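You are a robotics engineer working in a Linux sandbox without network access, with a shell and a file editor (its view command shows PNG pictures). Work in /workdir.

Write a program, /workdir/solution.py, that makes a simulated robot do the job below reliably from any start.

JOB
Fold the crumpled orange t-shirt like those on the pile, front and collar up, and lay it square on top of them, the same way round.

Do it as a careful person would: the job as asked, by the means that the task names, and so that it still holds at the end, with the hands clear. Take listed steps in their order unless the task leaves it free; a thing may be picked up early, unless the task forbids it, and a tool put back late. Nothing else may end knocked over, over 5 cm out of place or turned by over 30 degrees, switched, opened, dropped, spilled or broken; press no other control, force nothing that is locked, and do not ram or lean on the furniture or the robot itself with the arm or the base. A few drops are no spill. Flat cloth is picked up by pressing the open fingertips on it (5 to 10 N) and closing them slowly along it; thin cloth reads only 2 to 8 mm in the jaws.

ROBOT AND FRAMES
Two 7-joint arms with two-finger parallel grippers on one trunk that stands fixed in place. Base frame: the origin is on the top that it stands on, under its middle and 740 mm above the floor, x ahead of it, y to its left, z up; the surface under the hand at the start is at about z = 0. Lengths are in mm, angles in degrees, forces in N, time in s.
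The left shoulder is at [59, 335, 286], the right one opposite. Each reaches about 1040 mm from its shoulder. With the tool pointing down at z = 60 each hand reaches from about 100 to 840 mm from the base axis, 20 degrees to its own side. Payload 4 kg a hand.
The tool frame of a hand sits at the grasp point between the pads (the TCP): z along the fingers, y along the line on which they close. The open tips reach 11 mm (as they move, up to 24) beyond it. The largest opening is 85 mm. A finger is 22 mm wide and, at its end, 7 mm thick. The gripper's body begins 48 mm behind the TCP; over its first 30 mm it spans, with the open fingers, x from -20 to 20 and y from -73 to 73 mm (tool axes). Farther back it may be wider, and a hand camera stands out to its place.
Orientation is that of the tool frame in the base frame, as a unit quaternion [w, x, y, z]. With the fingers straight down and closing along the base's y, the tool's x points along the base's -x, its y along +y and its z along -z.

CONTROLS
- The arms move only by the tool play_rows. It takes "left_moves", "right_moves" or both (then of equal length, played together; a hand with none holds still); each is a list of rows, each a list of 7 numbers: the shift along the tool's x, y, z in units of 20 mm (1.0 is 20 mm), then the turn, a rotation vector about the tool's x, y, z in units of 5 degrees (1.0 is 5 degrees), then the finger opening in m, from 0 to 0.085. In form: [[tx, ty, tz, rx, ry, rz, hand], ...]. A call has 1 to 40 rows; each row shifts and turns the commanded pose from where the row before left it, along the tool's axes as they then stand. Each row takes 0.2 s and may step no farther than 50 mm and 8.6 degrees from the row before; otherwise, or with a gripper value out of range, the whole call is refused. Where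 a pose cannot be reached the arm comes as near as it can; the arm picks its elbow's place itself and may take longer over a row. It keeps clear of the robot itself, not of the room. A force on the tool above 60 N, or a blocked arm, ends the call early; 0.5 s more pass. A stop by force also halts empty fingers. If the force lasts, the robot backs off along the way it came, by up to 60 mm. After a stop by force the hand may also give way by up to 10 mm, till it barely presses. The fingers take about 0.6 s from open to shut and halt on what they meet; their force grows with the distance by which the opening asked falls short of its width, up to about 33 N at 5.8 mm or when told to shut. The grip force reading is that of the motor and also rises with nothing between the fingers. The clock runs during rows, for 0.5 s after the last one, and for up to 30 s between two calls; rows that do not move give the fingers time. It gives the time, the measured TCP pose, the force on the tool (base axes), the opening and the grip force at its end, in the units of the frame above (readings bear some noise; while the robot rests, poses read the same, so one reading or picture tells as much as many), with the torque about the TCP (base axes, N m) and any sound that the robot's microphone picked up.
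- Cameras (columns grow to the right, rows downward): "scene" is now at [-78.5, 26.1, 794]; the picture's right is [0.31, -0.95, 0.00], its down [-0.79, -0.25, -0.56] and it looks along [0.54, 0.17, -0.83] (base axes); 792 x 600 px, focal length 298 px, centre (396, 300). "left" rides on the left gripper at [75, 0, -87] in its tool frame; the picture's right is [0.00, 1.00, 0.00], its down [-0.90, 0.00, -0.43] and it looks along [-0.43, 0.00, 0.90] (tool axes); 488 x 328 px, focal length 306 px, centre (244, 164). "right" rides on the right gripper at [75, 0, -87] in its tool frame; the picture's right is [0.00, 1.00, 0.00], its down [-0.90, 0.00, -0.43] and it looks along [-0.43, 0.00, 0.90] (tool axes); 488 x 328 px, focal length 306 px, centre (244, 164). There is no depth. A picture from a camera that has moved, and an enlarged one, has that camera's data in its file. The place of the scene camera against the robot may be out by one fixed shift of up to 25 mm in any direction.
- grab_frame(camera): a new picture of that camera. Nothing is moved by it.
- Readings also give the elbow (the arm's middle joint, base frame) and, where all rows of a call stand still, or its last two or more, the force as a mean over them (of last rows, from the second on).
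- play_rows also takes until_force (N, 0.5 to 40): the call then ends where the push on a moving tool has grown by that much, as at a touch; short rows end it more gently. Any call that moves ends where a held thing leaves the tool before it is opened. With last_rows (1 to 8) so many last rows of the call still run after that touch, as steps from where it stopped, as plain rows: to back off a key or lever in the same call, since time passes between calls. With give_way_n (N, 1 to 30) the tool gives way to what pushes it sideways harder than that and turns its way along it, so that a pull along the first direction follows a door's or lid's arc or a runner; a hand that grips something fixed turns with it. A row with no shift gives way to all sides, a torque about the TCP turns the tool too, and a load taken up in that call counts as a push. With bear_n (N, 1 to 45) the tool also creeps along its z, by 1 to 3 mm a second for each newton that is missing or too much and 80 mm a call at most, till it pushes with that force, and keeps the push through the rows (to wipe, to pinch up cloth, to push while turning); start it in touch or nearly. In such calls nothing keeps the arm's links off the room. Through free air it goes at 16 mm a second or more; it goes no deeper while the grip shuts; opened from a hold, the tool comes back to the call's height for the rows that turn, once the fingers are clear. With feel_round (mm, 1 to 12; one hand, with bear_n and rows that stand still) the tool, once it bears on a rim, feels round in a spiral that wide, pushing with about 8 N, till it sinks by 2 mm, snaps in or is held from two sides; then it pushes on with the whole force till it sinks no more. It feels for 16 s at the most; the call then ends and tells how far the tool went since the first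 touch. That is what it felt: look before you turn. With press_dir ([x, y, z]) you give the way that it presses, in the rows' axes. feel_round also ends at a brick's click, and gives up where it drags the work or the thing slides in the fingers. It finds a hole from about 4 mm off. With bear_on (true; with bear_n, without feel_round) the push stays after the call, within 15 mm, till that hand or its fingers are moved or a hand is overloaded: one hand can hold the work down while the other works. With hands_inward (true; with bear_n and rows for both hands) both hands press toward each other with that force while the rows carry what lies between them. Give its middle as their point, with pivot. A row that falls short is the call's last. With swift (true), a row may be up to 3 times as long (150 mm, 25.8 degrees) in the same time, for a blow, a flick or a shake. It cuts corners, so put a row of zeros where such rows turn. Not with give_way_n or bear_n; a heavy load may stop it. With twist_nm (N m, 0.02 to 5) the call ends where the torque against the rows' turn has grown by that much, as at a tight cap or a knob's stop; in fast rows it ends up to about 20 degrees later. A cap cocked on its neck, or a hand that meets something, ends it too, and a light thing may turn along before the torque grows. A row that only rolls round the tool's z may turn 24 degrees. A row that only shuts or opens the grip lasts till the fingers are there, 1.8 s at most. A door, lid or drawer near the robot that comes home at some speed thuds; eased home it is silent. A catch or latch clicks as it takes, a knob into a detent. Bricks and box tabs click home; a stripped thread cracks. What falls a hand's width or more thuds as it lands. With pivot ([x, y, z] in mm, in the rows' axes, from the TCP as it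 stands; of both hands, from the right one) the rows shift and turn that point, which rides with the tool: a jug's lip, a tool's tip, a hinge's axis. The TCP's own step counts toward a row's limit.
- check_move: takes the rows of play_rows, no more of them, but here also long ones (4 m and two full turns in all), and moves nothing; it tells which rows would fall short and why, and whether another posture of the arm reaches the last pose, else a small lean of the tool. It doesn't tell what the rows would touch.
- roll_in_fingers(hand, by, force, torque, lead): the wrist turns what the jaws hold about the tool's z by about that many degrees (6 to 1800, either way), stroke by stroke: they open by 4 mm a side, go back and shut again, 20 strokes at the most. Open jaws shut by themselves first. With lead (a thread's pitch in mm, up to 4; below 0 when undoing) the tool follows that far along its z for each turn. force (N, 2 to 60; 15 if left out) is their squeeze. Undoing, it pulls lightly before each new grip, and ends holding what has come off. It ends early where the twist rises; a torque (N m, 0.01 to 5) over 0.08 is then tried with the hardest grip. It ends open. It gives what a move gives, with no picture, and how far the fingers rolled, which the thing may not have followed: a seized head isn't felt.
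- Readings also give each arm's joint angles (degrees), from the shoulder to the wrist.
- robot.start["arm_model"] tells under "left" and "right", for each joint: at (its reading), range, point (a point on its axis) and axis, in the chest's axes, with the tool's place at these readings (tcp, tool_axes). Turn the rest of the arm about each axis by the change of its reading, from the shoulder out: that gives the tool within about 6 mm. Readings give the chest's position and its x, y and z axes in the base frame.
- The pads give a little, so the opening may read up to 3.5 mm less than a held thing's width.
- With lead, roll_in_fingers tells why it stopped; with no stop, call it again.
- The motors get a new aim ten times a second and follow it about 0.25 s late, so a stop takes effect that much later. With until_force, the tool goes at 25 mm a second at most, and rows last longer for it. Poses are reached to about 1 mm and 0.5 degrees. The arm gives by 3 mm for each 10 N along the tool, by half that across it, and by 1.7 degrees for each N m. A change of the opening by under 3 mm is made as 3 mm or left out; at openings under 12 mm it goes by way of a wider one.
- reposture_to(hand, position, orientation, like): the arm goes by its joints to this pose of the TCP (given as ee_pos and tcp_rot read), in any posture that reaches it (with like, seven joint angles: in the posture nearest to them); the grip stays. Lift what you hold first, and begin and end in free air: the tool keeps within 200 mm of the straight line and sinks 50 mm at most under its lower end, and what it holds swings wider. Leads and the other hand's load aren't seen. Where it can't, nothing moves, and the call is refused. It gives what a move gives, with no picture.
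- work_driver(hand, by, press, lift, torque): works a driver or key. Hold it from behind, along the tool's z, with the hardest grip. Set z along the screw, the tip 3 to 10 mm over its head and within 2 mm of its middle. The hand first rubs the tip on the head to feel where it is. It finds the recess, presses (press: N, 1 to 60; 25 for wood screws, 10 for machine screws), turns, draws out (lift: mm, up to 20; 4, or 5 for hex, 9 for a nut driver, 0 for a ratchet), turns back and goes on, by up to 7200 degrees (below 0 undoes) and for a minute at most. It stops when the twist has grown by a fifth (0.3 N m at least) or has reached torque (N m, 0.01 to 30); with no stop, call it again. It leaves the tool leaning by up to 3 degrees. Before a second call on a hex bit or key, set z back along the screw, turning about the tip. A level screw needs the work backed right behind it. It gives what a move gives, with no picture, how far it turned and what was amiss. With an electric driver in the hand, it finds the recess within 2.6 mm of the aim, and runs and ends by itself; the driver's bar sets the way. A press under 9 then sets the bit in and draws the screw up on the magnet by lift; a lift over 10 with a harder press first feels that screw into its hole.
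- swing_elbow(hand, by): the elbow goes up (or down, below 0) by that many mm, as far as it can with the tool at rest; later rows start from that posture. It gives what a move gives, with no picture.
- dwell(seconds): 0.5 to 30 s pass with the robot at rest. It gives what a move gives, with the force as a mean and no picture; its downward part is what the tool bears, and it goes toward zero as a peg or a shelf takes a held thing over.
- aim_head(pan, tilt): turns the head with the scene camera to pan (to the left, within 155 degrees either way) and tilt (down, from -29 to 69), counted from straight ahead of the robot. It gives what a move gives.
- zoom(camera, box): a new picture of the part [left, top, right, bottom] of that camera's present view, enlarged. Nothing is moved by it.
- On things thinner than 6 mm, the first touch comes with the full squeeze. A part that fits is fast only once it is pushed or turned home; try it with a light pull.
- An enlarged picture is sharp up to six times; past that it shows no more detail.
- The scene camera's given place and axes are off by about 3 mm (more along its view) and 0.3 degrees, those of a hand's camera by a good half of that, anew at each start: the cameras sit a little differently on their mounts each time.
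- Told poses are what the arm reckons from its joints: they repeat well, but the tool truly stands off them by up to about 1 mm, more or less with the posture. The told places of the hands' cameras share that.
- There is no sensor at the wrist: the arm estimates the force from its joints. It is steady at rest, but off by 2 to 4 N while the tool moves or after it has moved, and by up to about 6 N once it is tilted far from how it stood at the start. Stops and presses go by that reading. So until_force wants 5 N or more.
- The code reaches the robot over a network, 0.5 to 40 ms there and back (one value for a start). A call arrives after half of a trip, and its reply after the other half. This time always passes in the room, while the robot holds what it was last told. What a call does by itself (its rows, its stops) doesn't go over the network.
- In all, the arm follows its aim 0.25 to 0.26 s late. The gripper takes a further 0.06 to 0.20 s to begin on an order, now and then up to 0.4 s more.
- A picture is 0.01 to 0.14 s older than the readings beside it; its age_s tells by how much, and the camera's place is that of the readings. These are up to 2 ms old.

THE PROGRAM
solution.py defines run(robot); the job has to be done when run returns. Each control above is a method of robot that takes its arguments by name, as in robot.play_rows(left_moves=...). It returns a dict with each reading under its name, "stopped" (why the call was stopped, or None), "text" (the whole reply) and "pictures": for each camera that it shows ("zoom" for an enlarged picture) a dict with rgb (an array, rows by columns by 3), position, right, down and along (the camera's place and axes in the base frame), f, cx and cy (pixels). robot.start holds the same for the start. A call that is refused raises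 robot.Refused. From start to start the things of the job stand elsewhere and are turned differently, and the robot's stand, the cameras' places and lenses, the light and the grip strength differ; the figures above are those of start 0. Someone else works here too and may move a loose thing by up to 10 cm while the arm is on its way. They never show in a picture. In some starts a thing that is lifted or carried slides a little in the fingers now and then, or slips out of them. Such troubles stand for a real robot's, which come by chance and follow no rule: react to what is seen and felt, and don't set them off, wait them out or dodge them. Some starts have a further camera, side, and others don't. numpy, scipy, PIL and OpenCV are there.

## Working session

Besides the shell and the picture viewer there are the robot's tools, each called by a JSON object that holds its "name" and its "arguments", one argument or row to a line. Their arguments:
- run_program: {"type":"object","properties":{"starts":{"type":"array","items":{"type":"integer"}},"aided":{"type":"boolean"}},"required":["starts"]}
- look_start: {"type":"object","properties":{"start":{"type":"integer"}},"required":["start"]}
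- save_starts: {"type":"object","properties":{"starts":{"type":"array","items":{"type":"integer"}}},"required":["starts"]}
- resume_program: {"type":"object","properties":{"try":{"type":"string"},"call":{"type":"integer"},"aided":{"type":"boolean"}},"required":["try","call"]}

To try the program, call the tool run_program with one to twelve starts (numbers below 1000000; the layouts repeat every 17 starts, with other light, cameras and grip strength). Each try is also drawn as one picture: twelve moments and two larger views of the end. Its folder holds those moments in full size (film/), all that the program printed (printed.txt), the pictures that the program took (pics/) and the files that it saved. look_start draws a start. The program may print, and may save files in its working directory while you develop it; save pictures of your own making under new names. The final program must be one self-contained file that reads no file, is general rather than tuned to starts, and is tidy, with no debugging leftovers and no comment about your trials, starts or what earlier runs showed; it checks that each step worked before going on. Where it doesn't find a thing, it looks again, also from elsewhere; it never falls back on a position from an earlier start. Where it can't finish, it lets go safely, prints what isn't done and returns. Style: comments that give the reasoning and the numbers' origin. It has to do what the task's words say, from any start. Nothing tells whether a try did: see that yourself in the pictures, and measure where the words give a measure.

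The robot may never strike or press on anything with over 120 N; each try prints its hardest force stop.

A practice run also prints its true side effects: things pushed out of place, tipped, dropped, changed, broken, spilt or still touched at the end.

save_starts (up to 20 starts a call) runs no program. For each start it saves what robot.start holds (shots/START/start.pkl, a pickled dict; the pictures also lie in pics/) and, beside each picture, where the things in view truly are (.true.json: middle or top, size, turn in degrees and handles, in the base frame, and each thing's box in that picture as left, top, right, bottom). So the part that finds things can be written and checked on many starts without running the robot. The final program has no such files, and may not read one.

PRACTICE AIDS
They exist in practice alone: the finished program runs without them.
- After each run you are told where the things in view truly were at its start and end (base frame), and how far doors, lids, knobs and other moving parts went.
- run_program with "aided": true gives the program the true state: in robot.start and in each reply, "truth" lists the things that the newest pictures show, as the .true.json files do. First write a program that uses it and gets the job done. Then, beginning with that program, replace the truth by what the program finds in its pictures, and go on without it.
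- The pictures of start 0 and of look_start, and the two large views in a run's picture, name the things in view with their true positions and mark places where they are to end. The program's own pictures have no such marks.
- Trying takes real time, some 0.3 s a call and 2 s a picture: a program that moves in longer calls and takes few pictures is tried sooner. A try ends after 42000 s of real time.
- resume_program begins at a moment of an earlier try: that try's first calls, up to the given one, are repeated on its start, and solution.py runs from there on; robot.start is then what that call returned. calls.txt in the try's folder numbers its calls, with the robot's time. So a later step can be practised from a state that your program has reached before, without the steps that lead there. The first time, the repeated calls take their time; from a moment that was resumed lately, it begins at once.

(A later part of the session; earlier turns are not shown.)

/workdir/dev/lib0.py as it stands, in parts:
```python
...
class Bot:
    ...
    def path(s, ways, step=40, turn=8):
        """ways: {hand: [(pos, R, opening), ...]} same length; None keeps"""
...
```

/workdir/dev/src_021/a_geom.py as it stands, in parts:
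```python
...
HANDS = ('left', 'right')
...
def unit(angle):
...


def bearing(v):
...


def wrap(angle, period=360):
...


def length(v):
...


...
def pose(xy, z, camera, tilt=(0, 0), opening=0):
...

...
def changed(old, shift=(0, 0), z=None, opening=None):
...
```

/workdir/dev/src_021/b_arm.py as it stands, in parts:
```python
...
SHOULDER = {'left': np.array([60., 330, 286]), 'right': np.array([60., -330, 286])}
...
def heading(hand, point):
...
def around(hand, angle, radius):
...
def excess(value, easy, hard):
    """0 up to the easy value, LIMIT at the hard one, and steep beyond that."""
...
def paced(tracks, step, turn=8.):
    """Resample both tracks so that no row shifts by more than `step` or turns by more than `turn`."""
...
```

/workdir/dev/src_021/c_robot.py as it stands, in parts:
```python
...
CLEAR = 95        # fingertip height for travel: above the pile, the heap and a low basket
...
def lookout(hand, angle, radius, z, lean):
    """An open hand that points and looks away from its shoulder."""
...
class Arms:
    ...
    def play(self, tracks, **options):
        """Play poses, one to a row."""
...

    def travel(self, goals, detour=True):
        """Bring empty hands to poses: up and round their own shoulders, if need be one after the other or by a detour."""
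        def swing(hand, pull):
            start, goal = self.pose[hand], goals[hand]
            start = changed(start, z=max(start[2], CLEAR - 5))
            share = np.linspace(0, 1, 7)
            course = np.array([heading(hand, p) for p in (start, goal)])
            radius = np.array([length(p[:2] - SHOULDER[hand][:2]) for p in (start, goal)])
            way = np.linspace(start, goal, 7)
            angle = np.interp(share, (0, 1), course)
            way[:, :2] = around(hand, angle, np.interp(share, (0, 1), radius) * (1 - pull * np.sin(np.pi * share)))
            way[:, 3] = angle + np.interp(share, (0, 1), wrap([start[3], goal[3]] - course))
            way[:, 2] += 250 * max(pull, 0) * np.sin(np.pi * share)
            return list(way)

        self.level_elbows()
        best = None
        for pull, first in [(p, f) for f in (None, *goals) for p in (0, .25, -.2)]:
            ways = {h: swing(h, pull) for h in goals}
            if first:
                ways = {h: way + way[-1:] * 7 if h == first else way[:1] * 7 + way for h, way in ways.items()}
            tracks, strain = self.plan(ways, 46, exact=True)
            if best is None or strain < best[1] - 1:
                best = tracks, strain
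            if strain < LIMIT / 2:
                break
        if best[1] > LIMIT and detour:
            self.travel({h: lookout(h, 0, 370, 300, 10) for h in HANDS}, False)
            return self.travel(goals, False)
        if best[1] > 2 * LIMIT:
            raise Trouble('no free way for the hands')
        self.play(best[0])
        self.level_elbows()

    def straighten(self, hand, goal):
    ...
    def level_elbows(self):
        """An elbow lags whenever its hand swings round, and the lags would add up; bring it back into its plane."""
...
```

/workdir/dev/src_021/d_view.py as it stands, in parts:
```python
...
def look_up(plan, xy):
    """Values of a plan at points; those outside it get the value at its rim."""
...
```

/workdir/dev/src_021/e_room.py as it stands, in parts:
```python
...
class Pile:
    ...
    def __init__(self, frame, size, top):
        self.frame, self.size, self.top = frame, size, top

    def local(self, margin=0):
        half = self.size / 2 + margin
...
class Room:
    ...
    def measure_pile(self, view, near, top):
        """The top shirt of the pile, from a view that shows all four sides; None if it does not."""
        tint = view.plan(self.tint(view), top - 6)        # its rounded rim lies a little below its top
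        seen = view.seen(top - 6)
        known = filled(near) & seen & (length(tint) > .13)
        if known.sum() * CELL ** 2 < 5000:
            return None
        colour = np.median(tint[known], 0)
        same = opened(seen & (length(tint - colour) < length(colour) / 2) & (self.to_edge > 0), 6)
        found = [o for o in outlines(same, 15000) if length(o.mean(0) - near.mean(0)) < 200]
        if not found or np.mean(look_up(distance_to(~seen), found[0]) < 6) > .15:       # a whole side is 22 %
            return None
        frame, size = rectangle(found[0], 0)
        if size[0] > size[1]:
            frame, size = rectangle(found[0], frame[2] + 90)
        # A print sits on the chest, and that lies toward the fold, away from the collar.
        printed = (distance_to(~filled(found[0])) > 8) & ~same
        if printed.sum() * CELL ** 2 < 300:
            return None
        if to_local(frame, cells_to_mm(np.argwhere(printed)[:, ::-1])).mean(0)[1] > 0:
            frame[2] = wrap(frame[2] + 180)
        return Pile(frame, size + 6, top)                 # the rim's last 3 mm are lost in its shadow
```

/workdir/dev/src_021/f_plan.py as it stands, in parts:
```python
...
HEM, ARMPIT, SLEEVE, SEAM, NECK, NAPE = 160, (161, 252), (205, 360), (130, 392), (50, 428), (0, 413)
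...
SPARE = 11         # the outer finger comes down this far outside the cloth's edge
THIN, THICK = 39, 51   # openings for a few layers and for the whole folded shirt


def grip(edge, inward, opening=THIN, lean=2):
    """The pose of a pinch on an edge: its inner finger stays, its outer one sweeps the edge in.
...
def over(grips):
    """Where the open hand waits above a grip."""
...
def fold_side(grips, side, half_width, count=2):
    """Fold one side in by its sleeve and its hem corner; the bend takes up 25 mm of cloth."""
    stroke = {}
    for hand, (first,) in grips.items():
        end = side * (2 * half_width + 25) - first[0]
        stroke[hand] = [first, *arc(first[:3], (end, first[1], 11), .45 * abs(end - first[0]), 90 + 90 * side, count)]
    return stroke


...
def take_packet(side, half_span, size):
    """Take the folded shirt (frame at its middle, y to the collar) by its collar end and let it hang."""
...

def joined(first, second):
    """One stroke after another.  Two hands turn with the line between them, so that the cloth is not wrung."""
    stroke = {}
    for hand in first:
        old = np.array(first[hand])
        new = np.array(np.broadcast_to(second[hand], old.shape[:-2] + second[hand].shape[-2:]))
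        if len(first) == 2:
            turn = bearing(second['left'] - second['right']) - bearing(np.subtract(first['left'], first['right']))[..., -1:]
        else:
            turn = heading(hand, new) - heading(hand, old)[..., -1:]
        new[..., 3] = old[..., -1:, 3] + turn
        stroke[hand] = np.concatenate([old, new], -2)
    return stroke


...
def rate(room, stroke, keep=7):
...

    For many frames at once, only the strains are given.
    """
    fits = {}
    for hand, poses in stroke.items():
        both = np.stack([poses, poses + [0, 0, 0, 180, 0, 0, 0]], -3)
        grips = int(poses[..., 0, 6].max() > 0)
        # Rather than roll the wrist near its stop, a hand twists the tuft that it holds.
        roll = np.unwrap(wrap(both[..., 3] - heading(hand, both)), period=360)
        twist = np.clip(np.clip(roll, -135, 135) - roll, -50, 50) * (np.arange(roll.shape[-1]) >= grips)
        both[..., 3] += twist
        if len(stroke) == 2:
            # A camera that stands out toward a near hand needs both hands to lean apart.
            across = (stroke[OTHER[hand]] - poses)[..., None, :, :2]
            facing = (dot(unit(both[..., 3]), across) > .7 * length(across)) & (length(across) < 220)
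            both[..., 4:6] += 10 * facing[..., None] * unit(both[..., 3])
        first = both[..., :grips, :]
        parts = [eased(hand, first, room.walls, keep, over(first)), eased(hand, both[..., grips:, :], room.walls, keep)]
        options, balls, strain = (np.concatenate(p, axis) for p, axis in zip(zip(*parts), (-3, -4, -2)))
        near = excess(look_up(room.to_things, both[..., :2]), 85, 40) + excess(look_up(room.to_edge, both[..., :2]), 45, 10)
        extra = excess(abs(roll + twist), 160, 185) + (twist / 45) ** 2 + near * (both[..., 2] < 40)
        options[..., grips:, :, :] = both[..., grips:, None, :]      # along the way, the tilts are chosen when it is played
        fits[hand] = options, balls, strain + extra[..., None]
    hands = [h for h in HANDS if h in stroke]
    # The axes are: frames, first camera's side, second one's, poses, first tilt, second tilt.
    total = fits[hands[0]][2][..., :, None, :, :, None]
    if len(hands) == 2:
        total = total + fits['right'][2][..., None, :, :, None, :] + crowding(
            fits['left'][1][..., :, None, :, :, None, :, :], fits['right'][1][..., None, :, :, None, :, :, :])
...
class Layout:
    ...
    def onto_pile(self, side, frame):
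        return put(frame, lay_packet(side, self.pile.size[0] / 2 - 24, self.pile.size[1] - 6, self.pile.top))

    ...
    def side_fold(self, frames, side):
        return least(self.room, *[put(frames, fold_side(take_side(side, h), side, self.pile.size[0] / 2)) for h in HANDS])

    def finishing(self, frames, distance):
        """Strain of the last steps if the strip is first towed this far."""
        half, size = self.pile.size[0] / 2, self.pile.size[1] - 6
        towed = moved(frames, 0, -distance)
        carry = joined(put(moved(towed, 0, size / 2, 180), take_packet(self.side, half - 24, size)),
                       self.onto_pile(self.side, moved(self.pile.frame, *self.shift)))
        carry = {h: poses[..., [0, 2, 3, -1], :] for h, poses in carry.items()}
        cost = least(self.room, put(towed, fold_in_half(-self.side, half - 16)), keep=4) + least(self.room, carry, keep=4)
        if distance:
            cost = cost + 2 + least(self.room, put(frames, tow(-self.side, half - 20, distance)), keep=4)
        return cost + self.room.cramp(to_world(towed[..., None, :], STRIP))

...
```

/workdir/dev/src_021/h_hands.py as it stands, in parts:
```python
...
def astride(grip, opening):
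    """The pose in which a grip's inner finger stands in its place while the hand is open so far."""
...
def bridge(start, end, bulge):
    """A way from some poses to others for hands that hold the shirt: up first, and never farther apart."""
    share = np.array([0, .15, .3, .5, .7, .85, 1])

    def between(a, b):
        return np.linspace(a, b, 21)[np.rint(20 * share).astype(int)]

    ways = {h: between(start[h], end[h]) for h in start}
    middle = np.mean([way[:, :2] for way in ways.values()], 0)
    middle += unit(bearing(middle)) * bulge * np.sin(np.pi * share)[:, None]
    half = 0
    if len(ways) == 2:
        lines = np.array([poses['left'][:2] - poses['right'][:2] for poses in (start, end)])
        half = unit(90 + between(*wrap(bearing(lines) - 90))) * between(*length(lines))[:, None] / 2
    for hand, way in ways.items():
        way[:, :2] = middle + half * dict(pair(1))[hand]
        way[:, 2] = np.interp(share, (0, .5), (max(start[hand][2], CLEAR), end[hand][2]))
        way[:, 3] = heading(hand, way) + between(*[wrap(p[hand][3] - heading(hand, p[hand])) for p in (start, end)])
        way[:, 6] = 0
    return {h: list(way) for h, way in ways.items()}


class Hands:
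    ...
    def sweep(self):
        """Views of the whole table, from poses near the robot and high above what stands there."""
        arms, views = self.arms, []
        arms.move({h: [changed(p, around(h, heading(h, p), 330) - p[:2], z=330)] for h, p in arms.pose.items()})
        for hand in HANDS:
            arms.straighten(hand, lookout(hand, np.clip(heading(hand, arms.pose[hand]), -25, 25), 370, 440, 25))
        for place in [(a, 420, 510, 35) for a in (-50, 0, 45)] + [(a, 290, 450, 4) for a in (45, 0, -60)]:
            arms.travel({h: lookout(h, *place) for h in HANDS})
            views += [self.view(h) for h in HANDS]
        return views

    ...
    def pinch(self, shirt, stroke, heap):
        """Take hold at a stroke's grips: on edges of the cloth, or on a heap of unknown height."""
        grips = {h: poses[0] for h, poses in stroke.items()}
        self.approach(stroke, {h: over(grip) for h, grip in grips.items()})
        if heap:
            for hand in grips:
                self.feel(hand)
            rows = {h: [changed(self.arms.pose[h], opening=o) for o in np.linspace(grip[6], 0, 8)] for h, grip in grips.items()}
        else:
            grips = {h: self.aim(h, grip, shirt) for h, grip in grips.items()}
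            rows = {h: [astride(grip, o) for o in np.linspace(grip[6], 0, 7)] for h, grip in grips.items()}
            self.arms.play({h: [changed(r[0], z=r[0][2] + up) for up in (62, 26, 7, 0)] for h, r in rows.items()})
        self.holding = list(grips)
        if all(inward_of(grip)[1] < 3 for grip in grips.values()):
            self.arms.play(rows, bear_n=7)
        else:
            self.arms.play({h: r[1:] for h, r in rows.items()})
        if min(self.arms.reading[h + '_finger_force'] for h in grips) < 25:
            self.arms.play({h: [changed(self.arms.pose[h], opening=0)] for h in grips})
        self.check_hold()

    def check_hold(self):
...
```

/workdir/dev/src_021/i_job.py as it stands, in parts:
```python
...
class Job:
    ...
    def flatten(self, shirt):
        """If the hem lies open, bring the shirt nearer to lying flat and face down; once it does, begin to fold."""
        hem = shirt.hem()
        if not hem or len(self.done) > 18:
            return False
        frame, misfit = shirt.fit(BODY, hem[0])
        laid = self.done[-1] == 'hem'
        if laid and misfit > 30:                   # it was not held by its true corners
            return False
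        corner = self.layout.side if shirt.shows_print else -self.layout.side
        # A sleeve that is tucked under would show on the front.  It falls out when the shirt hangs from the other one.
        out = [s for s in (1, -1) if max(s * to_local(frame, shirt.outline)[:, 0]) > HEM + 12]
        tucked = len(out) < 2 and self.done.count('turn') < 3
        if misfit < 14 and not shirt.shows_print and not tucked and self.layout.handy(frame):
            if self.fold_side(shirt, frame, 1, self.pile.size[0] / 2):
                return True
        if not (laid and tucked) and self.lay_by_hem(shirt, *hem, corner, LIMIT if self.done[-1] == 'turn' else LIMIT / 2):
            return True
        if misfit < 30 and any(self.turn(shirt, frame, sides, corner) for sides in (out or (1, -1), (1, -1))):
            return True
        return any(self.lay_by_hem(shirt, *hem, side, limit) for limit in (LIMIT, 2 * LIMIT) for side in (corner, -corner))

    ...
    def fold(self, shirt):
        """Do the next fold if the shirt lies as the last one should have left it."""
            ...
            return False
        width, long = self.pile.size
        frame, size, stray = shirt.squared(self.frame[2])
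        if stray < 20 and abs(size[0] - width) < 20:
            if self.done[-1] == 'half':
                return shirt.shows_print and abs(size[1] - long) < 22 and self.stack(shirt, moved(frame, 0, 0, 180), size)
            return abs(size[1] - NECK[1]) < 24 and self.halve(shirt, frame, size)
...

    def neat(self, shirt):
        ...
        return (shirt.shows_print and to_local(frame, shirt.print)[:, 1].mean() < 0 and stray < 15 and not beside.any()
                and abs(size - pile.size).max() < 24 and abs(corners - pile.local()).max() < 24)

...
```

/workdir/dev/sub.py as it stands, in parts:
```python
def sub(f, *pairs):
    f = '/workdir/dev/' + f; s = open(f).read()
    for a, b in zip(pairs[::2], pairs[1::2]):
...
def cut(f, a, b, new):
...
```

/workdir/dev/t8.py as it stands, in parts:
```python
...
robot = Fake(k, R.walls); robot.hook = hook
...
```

```bash
cd /workdir/dev; cat > /tmp/e.py <<'EOF'
import sys; sys.path.insert(0,'/workdir/dev')
from sub import *
cut('src/c_robot.py', "    def travel(self, goals, detour=True):", "        self.level_elbows()\n        best = None", '''    def swing(self, hand, goal, pull=0):
        """A way for an empty hand: up and round its own shoulder, drawn in by the share `pull` on the way."""
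        start = changed(self.pose[hand], z=max(self.pose[hand][2], CLEAR - 5))
        share = np.linspace(0, 1, 7)
        course = np.array([heading(hand, p) for p in (start, goal)])
        radius = np.array([length(p[:2] - SHOULDER[hand][:2]) for p in (start, goal)])
        way = np.linspace(start, goal, 7)
        angle = np.interp(share, (0, 1), course)
        way[:, :2] = around(hand, angle, np.interp(share, (0, 1), radius) * (1 - pull * np.sin(np.pi * share)))
        way[:, 3] = angle + np.interp(share, (0, 1), wrap([start[3], goal[3]] - course))
        way[:, 2] += 250 * max(pull, 0) * np.sin(np.pi * share)
        return list(way)

    def travel(self, goals, detour=True):
        """Bring empty hands to poses, if need be one after the other or by a detour."""
''')
sub('src/c_robot.py', "ways = {h: swing(h, pull) for h in goals}", "ways = {h: self.swing(h, goal, pull) for h, goal in goals.items()}",
 "        self.play(best[0])\n        self.level_elbows()\n",
 "        count = len(next(iter(best[0].values())))\n        for rows in np.array_split(np.arange(count), count // 18 + 1):\n            self.play({h: track[rows] for h, track in best[0].items()})\n            self.level_elbows()\n")
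sub('src/h_hands.py', "            arms.travel({h: lookout(h, *place) for h in HANDS})\n",
 "            # The walls are not known yet, so the hands keep their lean: it holds the wrists back over the robot.\n            arms.play(paced({h: np.array(arms.swing(h, lookout(h, *place))) for h in HANDS}, 46))\n",
 "for o in np.linspace(grip[6], 0, 8)] for h, grip in grips.items()}", "for o in np.linspace(grip[6], AJAR, 7)] for h, grip in grips.items()}",
 "            rows = {h: [astride(grip, o) for o in np.linspace(grip[6], 0, 7)] for h, grip in grips.items()}\n",
 "            rows = {h: [changed(astride(grip, o), opening=max(o, AJAR)) for o in np.linspace(grip[6], 0, 7)] for h, grip in grips.items()}\n",
 """        if min(self.arms.reading[h + '_finger_force'] for h in grips) < 25:
            self.arms.play({h: [changed(self.arms.pose[h], opening=0)] for h in grips})
        self.check_hold()
""", """        self.shut()

    def shut(self):
        \"\"\"The order to shut goes by itself, as one that follows hard on another may be lost.  The squeeze tells if it took.\"\"\"
        slack = self.holding
        for openings in ((0,), (AJAR, 0), (AJAR, 0)):
            for opening in openings:
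                self.arms.play({h: [changed(self.arms.pose[h], opening=opening)] for h in slack})
            self.check_hold()
            slack = [h for h in slack if self.arms.reading[h + '_finger_force'] < 12]
            if not slack:
                break
""")
sub('src/f_plan.py', "THIN, THICK = 39, 51   # openings for a few layers and for the whole folded shirt\n",
 "THIN, THICK = 39, 51   # openings for a few layers and for the whole folded shirt\nAJAR = 13          # down to this opening the fingers close slowly; by then the cloth has risen between them\n",
 "            turn = bearing(second['left'] - second['right']) - bearing(np.subtract(first['left'], first['right']))[..., -1:]\n",
 "            turn = slant(second) - slant(first)[..., -1:]\n",
 "def joined(first, second):", '''def slant(poses):
    """How far the line from the right hand to the left one is turned from lying square across the robot."""
    return wrap(bearing(np.subtract(poses['left'], poses['right'])) - 90)


def joined(first, second):''',
 "        roll = np.unwrap(wrap(both[..., 3] - heading(hand, both)), period=360)\n",
 "        roll = both[..., 3] - heading(hand, both)\n        roll += wrap(roll[..., :1]) - roll[..., :1]\n",
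 "        near = excess(look_up(room.to_things, both[..., :2]), 85, 40) + excess(look_up(room.to_edge, both[..., :2]), 45, 10)\n",
 "        middle = np.concatenate([over(first), both[..., grips:, :]], -2)[..., :2]       # the open gripper is 146 mm wide\n        near = excess(look_up(room.to_things, middle), 95, 62) + excess(look_up(room.to_edge, both[..., :2]), 45, 10)\n",
 '''    """Fold one side in by its sleeve and its hem corner; the bend takes up 25 mm of cloth."""''',
 '''    """Fold one side in by its sleeve and its hem corner; the bend takes up 8 mm of cloth.

    The sleeve is let go higher up, since the other one may lie there already.
    """''',
 "end = side * (2 * half_width + 25) - first[0]", "end = side * (2 * half_width + 8) - first[0]",
 "(end, first[1], 11), .45", "(end, first[1], 24 if first[1] > ARMPIT[1] else 11), .45",
 "self.pile.size[0] / 2 - 24, self.pile.size[1] - 6, self.pile.top", "self.pile.body[0] / 2 - 22, self.pile.body[1], self.pile.top",
 "side, self.pile.size[0] / 2)) for h in HANDS])", "side, self.pile.body[0] / 2)) for h in HANDS])",
 "half, size = self.pile.size[0] / 2, self.pile.size[1] - 6", "half, size = self.pile.body[0] / 2, self.pile.body[1]",
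 "take_packet(self.side, half - 24, size)", "take_packet(self.side, half - 22, size)")
sub('src/h_hands.py', "        lines = np.array([poses['left'][:2] - poses['right'][:2] for poses in (start, end)])\n        half = unit(90 + between(*wrap(bearing(lines) - 90))) * between(*length(lines))[:, None] / 2\n",
 "        spans = [length(poses['left'][:2] - poses['right'][:2]) for poses in (start, end)]\n        half = unit(90 + between(slant(start), slant(end))) * between(*spans)[:, None] / 2\n")
sub('src/e_room.py', "        self.frame, self.size, self.top = frame, size, top\n",
 "        self.frame, self.size, self.top = frame, size, top\n        self.body = size - (4, 12)       # what to fold to: folds spread a little, and the collar's points stand out\n",
 "size + 6, top)                 # the rim's last 3 mm", "size + 10, top)                # the rim's last 5 mm")
sub('src/i_job.py', "frame, 1, self.pile.size[0] / 2)", "frame, 1, self.pile.body[0] / 2)", "width, long = self.pile.size\n", "width, long = self.pile.body\n",
 "if stray < 20 and abs(size[0] - width) < 20:", "if stray < 20 and abs(size[0] - width) < 24:", "abs(size[1] - long) < 22", "abs(size[1] - long) < 18",
 "and abs(size - pile.size).max() < 24 and abs(corners - pile.local()).max() < 24)", "and abs(size - pile.size + (0, 8)).max() < 22 and abs(corners - pile.local()).max() < 23)")
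EOF
python3 /tmp/e.py; (time WHY=14 bash t8all.sh) 2>&1 | cut -c1-200 | grep -v "^   look"
```

```text
## 0
{'frame': ([656., 484.,  46.]), 'size': ([199., 235.]), 'top': (35.0), 'body': ([195., 223.])} {'shift': ([0., 0.]), 'side': 1, 'flat': ([245.,  26., 324.]), 'drags': {'left': ([336., 565., 194.]), 'r
heap True rating 0.4 plans [0.0, 0.1, 0.2] t 49.7 -> 68.4 cpu 0.3  wall 178(approach) arm 176(approach) lim 15(carryl6) err 0 repost 0
tip True rating 0.4 plans [0.0, 0.6, 0.2] t 74.5 -> 92.6 cpu 0.2  wall 162(approach) arm 142(approach) lim 13(carryl6) err 0 repost 1
spread True rating 0.5 plans [0.0, 0.0, 0.4] t 94.7 -> 110.6 cpu 0.5  wall 155(release) arm 136(approach) lim 9(releasel4) err 0 repost 0
spread True rating 1.0 plans [0.0, 0.1, 0.3] t 113.1 -> 134.1 cpu 0.6  wall 80(approach) arm 183(release) lim 8(pinchl4) err 0 repost 1
hem False rating 113.5 plans [] t 136.6 -> 136.6 cpu 0.0 
hem False rating 113.5 plans [] t 136.6 -> 136.6 cpu 0.0 
hem True rating 1.8 plans [0.0, 1.0, 0.9] t 136.6 -> 156.9 cpu 0.4  wall 104(approach) arm 104(lead) lim 10(leadl4) err 0 repost 1
hem True rating 3.0 plans [2.3, 0.3, 0.9] t 163.2 -> 190.8 cpu 0.6  wall 194(carry) arm 49(pinch) lim 9(leadl4) err 0 repost 1
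side True rating 0.0 plans [0.0, 0.0] t 203.1 -> 222.6 cpu 0.4  wall 191(approach) arm 209(approach) lim 22(approachl6) err 0 repost 2
side True rating 0.9 plans [0.0, 0.2] t 224.9 -> 240.8 cpu 0.3  wall 176(approach) arm 120(approach) lim 13(pinchl4) err 0 repost 1
tow True rating 3.5 plans [2.5, 1.1] t 243.1 -> 258.6 cpu 0.3  wall 184(approach) arm 78(pinch) lim 10(releaser4) err 0 repost 1
half True rating 3.7 plans [2.6, 0.3] t 261.7 -> 278.1 cpu 0.3  wall 198(lead) arm 43(approach) lim 0(leadl7) err 0 repost 1
   WHY approach 24.0 left row 22/34 [311.  -5. 190.   5.  19. -19.  61.] strain 1.1 (joints 0.7) reach 333 radius 270 bends [  7. 129.  19.] roll 78 up -0.18 wall 176
      right row 27/34 [281. -44. 182. -36. -52.  27.  58.] strain 6.5 (joints 6.5) reach 499 radius 495 bends [44. 96. 90.] roll -36 up 0.24 wall 660
      crowd 97.8 at 19
stack True rating 11.7 plans [24.0, 0.9, 0.6, 0.2, 0.1] t 289.3 -> 313.4 cpu 0.5  wall 172(lead) arm 60(approach) lim 3(pinchr4) err 0 repost 1
end 320.1 21.984360279 [655. 484.  46.]  wall 192(look_at) arm 123(look_at) lim 31(look_atl7) err 0 repost 1
## 2
{'frame': ([ 131., -553.,  -89.]), 'size': ([200., 236.]), 'top': (33.90317590935366), 'body': ([196., 224.])} {'shift': ([  0., 120.]), 'side': -1, 'flat': ([406., 124., 170.]), 'drags': {'left': ([4
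heap True rating 0.5 plans [0.0, 0.7, 0.0] t 40.2 -> 63.3 cpu 0.4  wall 154(release) arm 166(approach) lim 11(pinchr4) err 0 repost 1
tip True rating 0.1 plans [0.1, 0.0, 0.0] t 69.6 -> 85.7 cpu 0.3  wall 142(approach) arm 234(approach) lim 15(carryr6) err 0 repost 0
spread True rating 2.2 plans [0.0, 0.8, 1.3] t 89.0 -> 111.2 cpu 0.5  wall 57(carry) arm 228(approach) lim 2(releaser4) err 0 repost 1
spread True rating 3.0 plans [0.1, 1.0, 0.7] t 116.9 -> 138.9 cpu 0.5  wall 44(stretch) arm 193(carry) lim 5(releaser4) err 0 repost 1
hem True rating 1.2 plans [0.0, 2.2, 0.4] t 141.6 -> 158.7 cpu 0.4  wall 62(pinch) arm 67(carry) lim 10(releasel4) err 0 repost 0
hem True rating 1.7 plans [1.2, 2.6, 0.7] t 165.0 -> 195.8 cpu 0.5  wall 59(release) arm 58(carry) lim 10(releasel4) err 0 repost 3
side True rating 3.2 plans [0.1, 1.3] t 201.7 -> 212.7 cpu 0.3  wall 94(approach) arm 77(pinch) lim 7(leadr4) err 0 repost 0
side True rating 0.0 plans [0.0, 0.1] t 217.8 -> 233.9 cpu 0.3  wall 48(pinch) arm 199(approach) lim 16(releaser4) err 0 repost 1
   WHY approach 32.9 left row 20/33 [ 261. -265.   98. -190.   12.   -9.   39.] strain 0.0 (joints 0.0) reach 578 radius 562 bends [45. 77. 48.] roll -106 up -0.44 wall 383
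      right row 12/33 [ 335. -130.  410.  -99.   41.    7.   85.] strain 50.3 (joints 50.3) reach 405 radius 177 bends [-19. 115.  65.] roll -179 up -0.64 wall 305
      crowd 79.5 at 14
   WHY approach 38.2 left row 11/32 [ 381. -236.  164. -171.   18.  -27.   52.] strain 0.4 (joints 0.4) reach 501 radius 475 bends [33. 95. 20.] roll -102 up -0.22 wall 272
      right row 10/32 [ 335. -130.  410.  -99.   11.   27.   85.] strain 7.5 (joints 7.5) reach 459 radius 220 bends [-13. 104.  72.] roll -109 up -0.85 wall 267
      crowd 50.1 at 11
half True rating 0.4 plans [5.8, 5.8, 5.8, 32.9, 7.9, 38.2, 5.8, 5.8, 5.8, 0.2] t 235.8 -> 248.6 cpu 0.6  wall 85(release) arm 26(approach) lim 17(approachr6) err 0 repost 0
push [  0. 120.] [0.0, 0.2, 0.1] 268.9  wall 110(look_at) arm 60(look_at) lim 11(pushr4) err 0 repost 2
stack True rating 3.1 plans [0.5, 0.0, 0.4, 0.2] t 270.8 -> 295.1 cpu 0.5  wall 53(approach) arm 56(lead) lim 13(pinchl4) err 0 repost 1
push [   0. -126.] [0.0, 0.0, 0.0] 316.2  wall 80(approach) arm 120(look_at) lim 24(look_atr6) err 0 repost 3
end 318.3 25.378318124 [ 123. -555.  -89.]  wall 219(look_at) arm 154(look_at) lim 17(look_atr6) err 0 repost 0
## 9
{'frame': ([  82., -501.,  -89.]), 'size': ([200., 238.]), 'top': (31.628540659256757), 'body': ([196., 226.])} {'shift': ([  0., 200.]), 'side': -1, 'flat': ([364., 159., 170.]), 'drags': {'left': ([
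heap True rating 0.6 plans [0.7, 0.9, 0.1] t 46.9 -> 69.4 cpu 0.3  wall 114(approach) arm 121(approach) lim 13(carryr6) err 0 repost 1
tip True rating 0.2 plans [0.1, 1.1, 0.1] t 78.3 -> 94.0 cpu 0.2  wall 114(release) arm 251(carry) lim 10(carryr6) err 0 repost 0
   WHY lead 76.7 left row 21/22 [183. 187. 400. -54.  -8.   8.   0.] strain 5.4 (joints 5.4) reach 510 radius 254 bends [ -8.  94. 106.] roll -6 up -1.06 wall 321
      right row 14/22 [ 662. -136.  400.   74.   63.   -6.    0.] strain 74.3 (joints 0.9) reach 459 radius 377 bends [ 14. 104.  37.] roll -23 up 0.03 wall -21
      crowd 0.1 at 18
spread True rating 4.3 plans [0.0, 5.4, 5.4, 5.4, 76.7, 0.8] t 96.9 -> 117.6 cpu 0.6  wall 56(lead) arm 51(release) lim 11(carryl6) err 0 repost 1
   WHY approach 88.5 left row 37/38 [ 107. -210.   98.  -54.   10.  -10.   39.] strain 8.6 (joints 0.0) reach 500 radius 482 bends [36. 96. 40.] roll 48 up -0.31 wall 436
      right row 33/38 [461.  54.  98. 172.   3.  29.  39.] strain 16.9 (joints 16.9) reach 454 radius 443 bends [ 35. 105.  31.] roll -177 up -0.10 wall 112
      crowd 245.8 at 28
   WHY lead 103.2 left row 19/20 [165. 190. 400. -99.   0.  16.   0.] strain 6.5 (joints 6.5) reach 504 radius 255 bends [ -8.  95. 108.] roll -35 up -1.02 wall 396
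      right row 13/20 [669. 103. 398. 141.  56.  26.   0.] strain 101.6 (joints 1.1) reach 534 radius 460 bends [24. 88. 16.] roll 45 up -0.10 wall -31
      crowd 1.5 at 11
spread True rating 11.0 plans [8.6, 8.6, 8.6, 8.6, 8.6, 8.6, 8.6, 8.6, 88.5, 6.1, 6.0, 6.1, 103.2, -0.7] t 123.7 -> 142.1 cpu 0.9  wall 38(carry) arm 29(lead) lim 9(stretchl6) err 0 repost 0
hem True rating 2.7 plans [0.3, 1.7, 0.6] t 148.2 -> 171.5 cpu 0.4  wall 49(release) arm 52(carry) lim 6(releasel4) err 0 repost 2
hem True rating 2.9 plans [3.9, 3.6, 0.6] t 174.2 -> 203.0 cpu 0.5  wall 49(release) arm 45(pinch) lim 6(releasel4) err 0 repost 2
side True rating 4.0 plans [0.4, 2.8] t 208.7 -> 223.1 cpu 0.3  wall 104(approach) arm 39(pinch) lim 5(pinchl4) err 0 repost 1
side True rating 0.3 plans [0.5, 0.0] t 228.4 -> 244.7 cpu 0.3  wall 38(pinch) arm 128(approach) lim 19(releaser4) err 0 repost 1
half True rating 0.5 plans [3.5, 0.1] t 247.0 -> 262.4 cpu 0.3  wall 60(approach) arm 33(approach) lim 15(releasel4) err 0 repost 1
push [  0. 200.] [0.0, 0.6, 1.4] 281.9  wall 98(look_at) arm 46(look_at) lim 6(pushr4) err 0 repost 1
stack True rating 4.1 plans [3.3, 1.0, 0.5, 0.4] t 287.2 -> 317.7 cpu 0.5  wall 46(pinch) arm 55(carry) lim 8(leadl4) err 0 repost 3
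push [  -0. -205.] [0.1, 0.0, 0.1] 337.0  wall 63(approach) arm 104(look_at) lim 11(pushr4) err 0 repost 2
end 354.3 24.879098518 [  74. -505.  -89.]  wall 76(look_at) arm 109(look_at) lim 13(look_atr6) err 0 repost 3
## 14
{'frame': ([619., 448.,  46.]), 'size': ([198., 234.]), 'top': (35.0), 'body': ([194., 222.])} {'shift': ([0., 0.]), 'side': 1, 'flat': ([231.,   5., 326.]), 'drags': {'left': ([266., 530., 204.]), 'r
heap True rating 0.4 plans [0.0, 0.3, 0.2] t 49.7 -> 68.4 cpu 0.3  wall 152(release) arm 145(approach) lim 13(carryl6) err 0 repost 0
tip True rating 0.4 plans [0.0, 0.7, 0.2] t 71.5 -> 86.6 cpu 0.2  wall 152(release) arm 117(approach) lim 13(carryl6) err 0 repost 0
spread True rating 0.6 plans [0.0, 0.1, 0.6] t 88.7 -> 105.0 cpu 0.5  wall 152(pinch) arm 120(release) lim 6(releasel4) err 0 repost 0
spread True rating 0.8 plans [0.0, 0.1, 0.2] t 110.5 -> 128.5 cpu 0.6  wall 134(approach) arm 167(release) lim 10(pinchl4) err 0 repost 0
hem False rating 109.7 plans [] t 134.0 -> 134.0 cpu 0.0 
hem False rating 109.7 plans [] t 134.0 -> 134.0 cpu 0.0 
hem True rating 1.7 plans [0.0, 1.0, 0.8] t 134.0 -> 154.7 cpu 0.4  wall 140(approach) arm 71(lead) lim 10(leadl4) err 0 repost 1
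side True rating 0.0 plans [0.0, 0.0] t 164.2 -> 183.5 cpu 0.3  wall 196(approach) arm 181(approach) lim 20(approachl6) err 0 repost 2
side True rating 1.1 plans [0.0, 0.6] t 185.8 -> 201.7 cpu 0.3  wall 178(pinch) arm 131(approach) lim 7(pinchl4) err 0 repost 1
tow True rating 3.4 plans [4.6, 1.1, 0.9] t 204.0 -> 217.8 cpu 0.3  wall 194(approach) arm 77(pinch) lim 6(releaser4) err 0 repost 1
half True rating 2.5 plans [1.0, 1.8] t 223.9 -> 236.9 cpu 0.3  wall 194(lead) arm 77(pinch) lim 6(leadl4) err 0 repost 0
   WHY approach 21.5 left row 29/30 [104. -59.  99. -34.   2.  10.  51.] strain 0.5 (joints 0.0) reach 467 radius 446 bends [ 32. 103.  55.] roll 54 up -0.29 wall 216
      right row 24/30 [260. -80. 173. -34. -50.  21.  57.] strain 4.8 (joints 4.8) reach 478 radius 471 bends [ 40. 100.  87.] roll -36 up 0.19 wall 665
      crowd 81.2 at 16
stack True rating 7.7 plans [21.5, 3.6, -0.7, 0.0, 0.2] t 250.0 -> 273.9 cpu 0.5  wall 140(lead) arm 50(approach) lim 1(pinchr4) err 0 repost 1
end 279.6 18.994163216 [619. 448.  46.]  wall 159(look_at) arm 138(look_at) lim 13(look_atl6) err 0 repost 1

real	0m46.465s
user	1m27.567s
sys	0m3.952s
```

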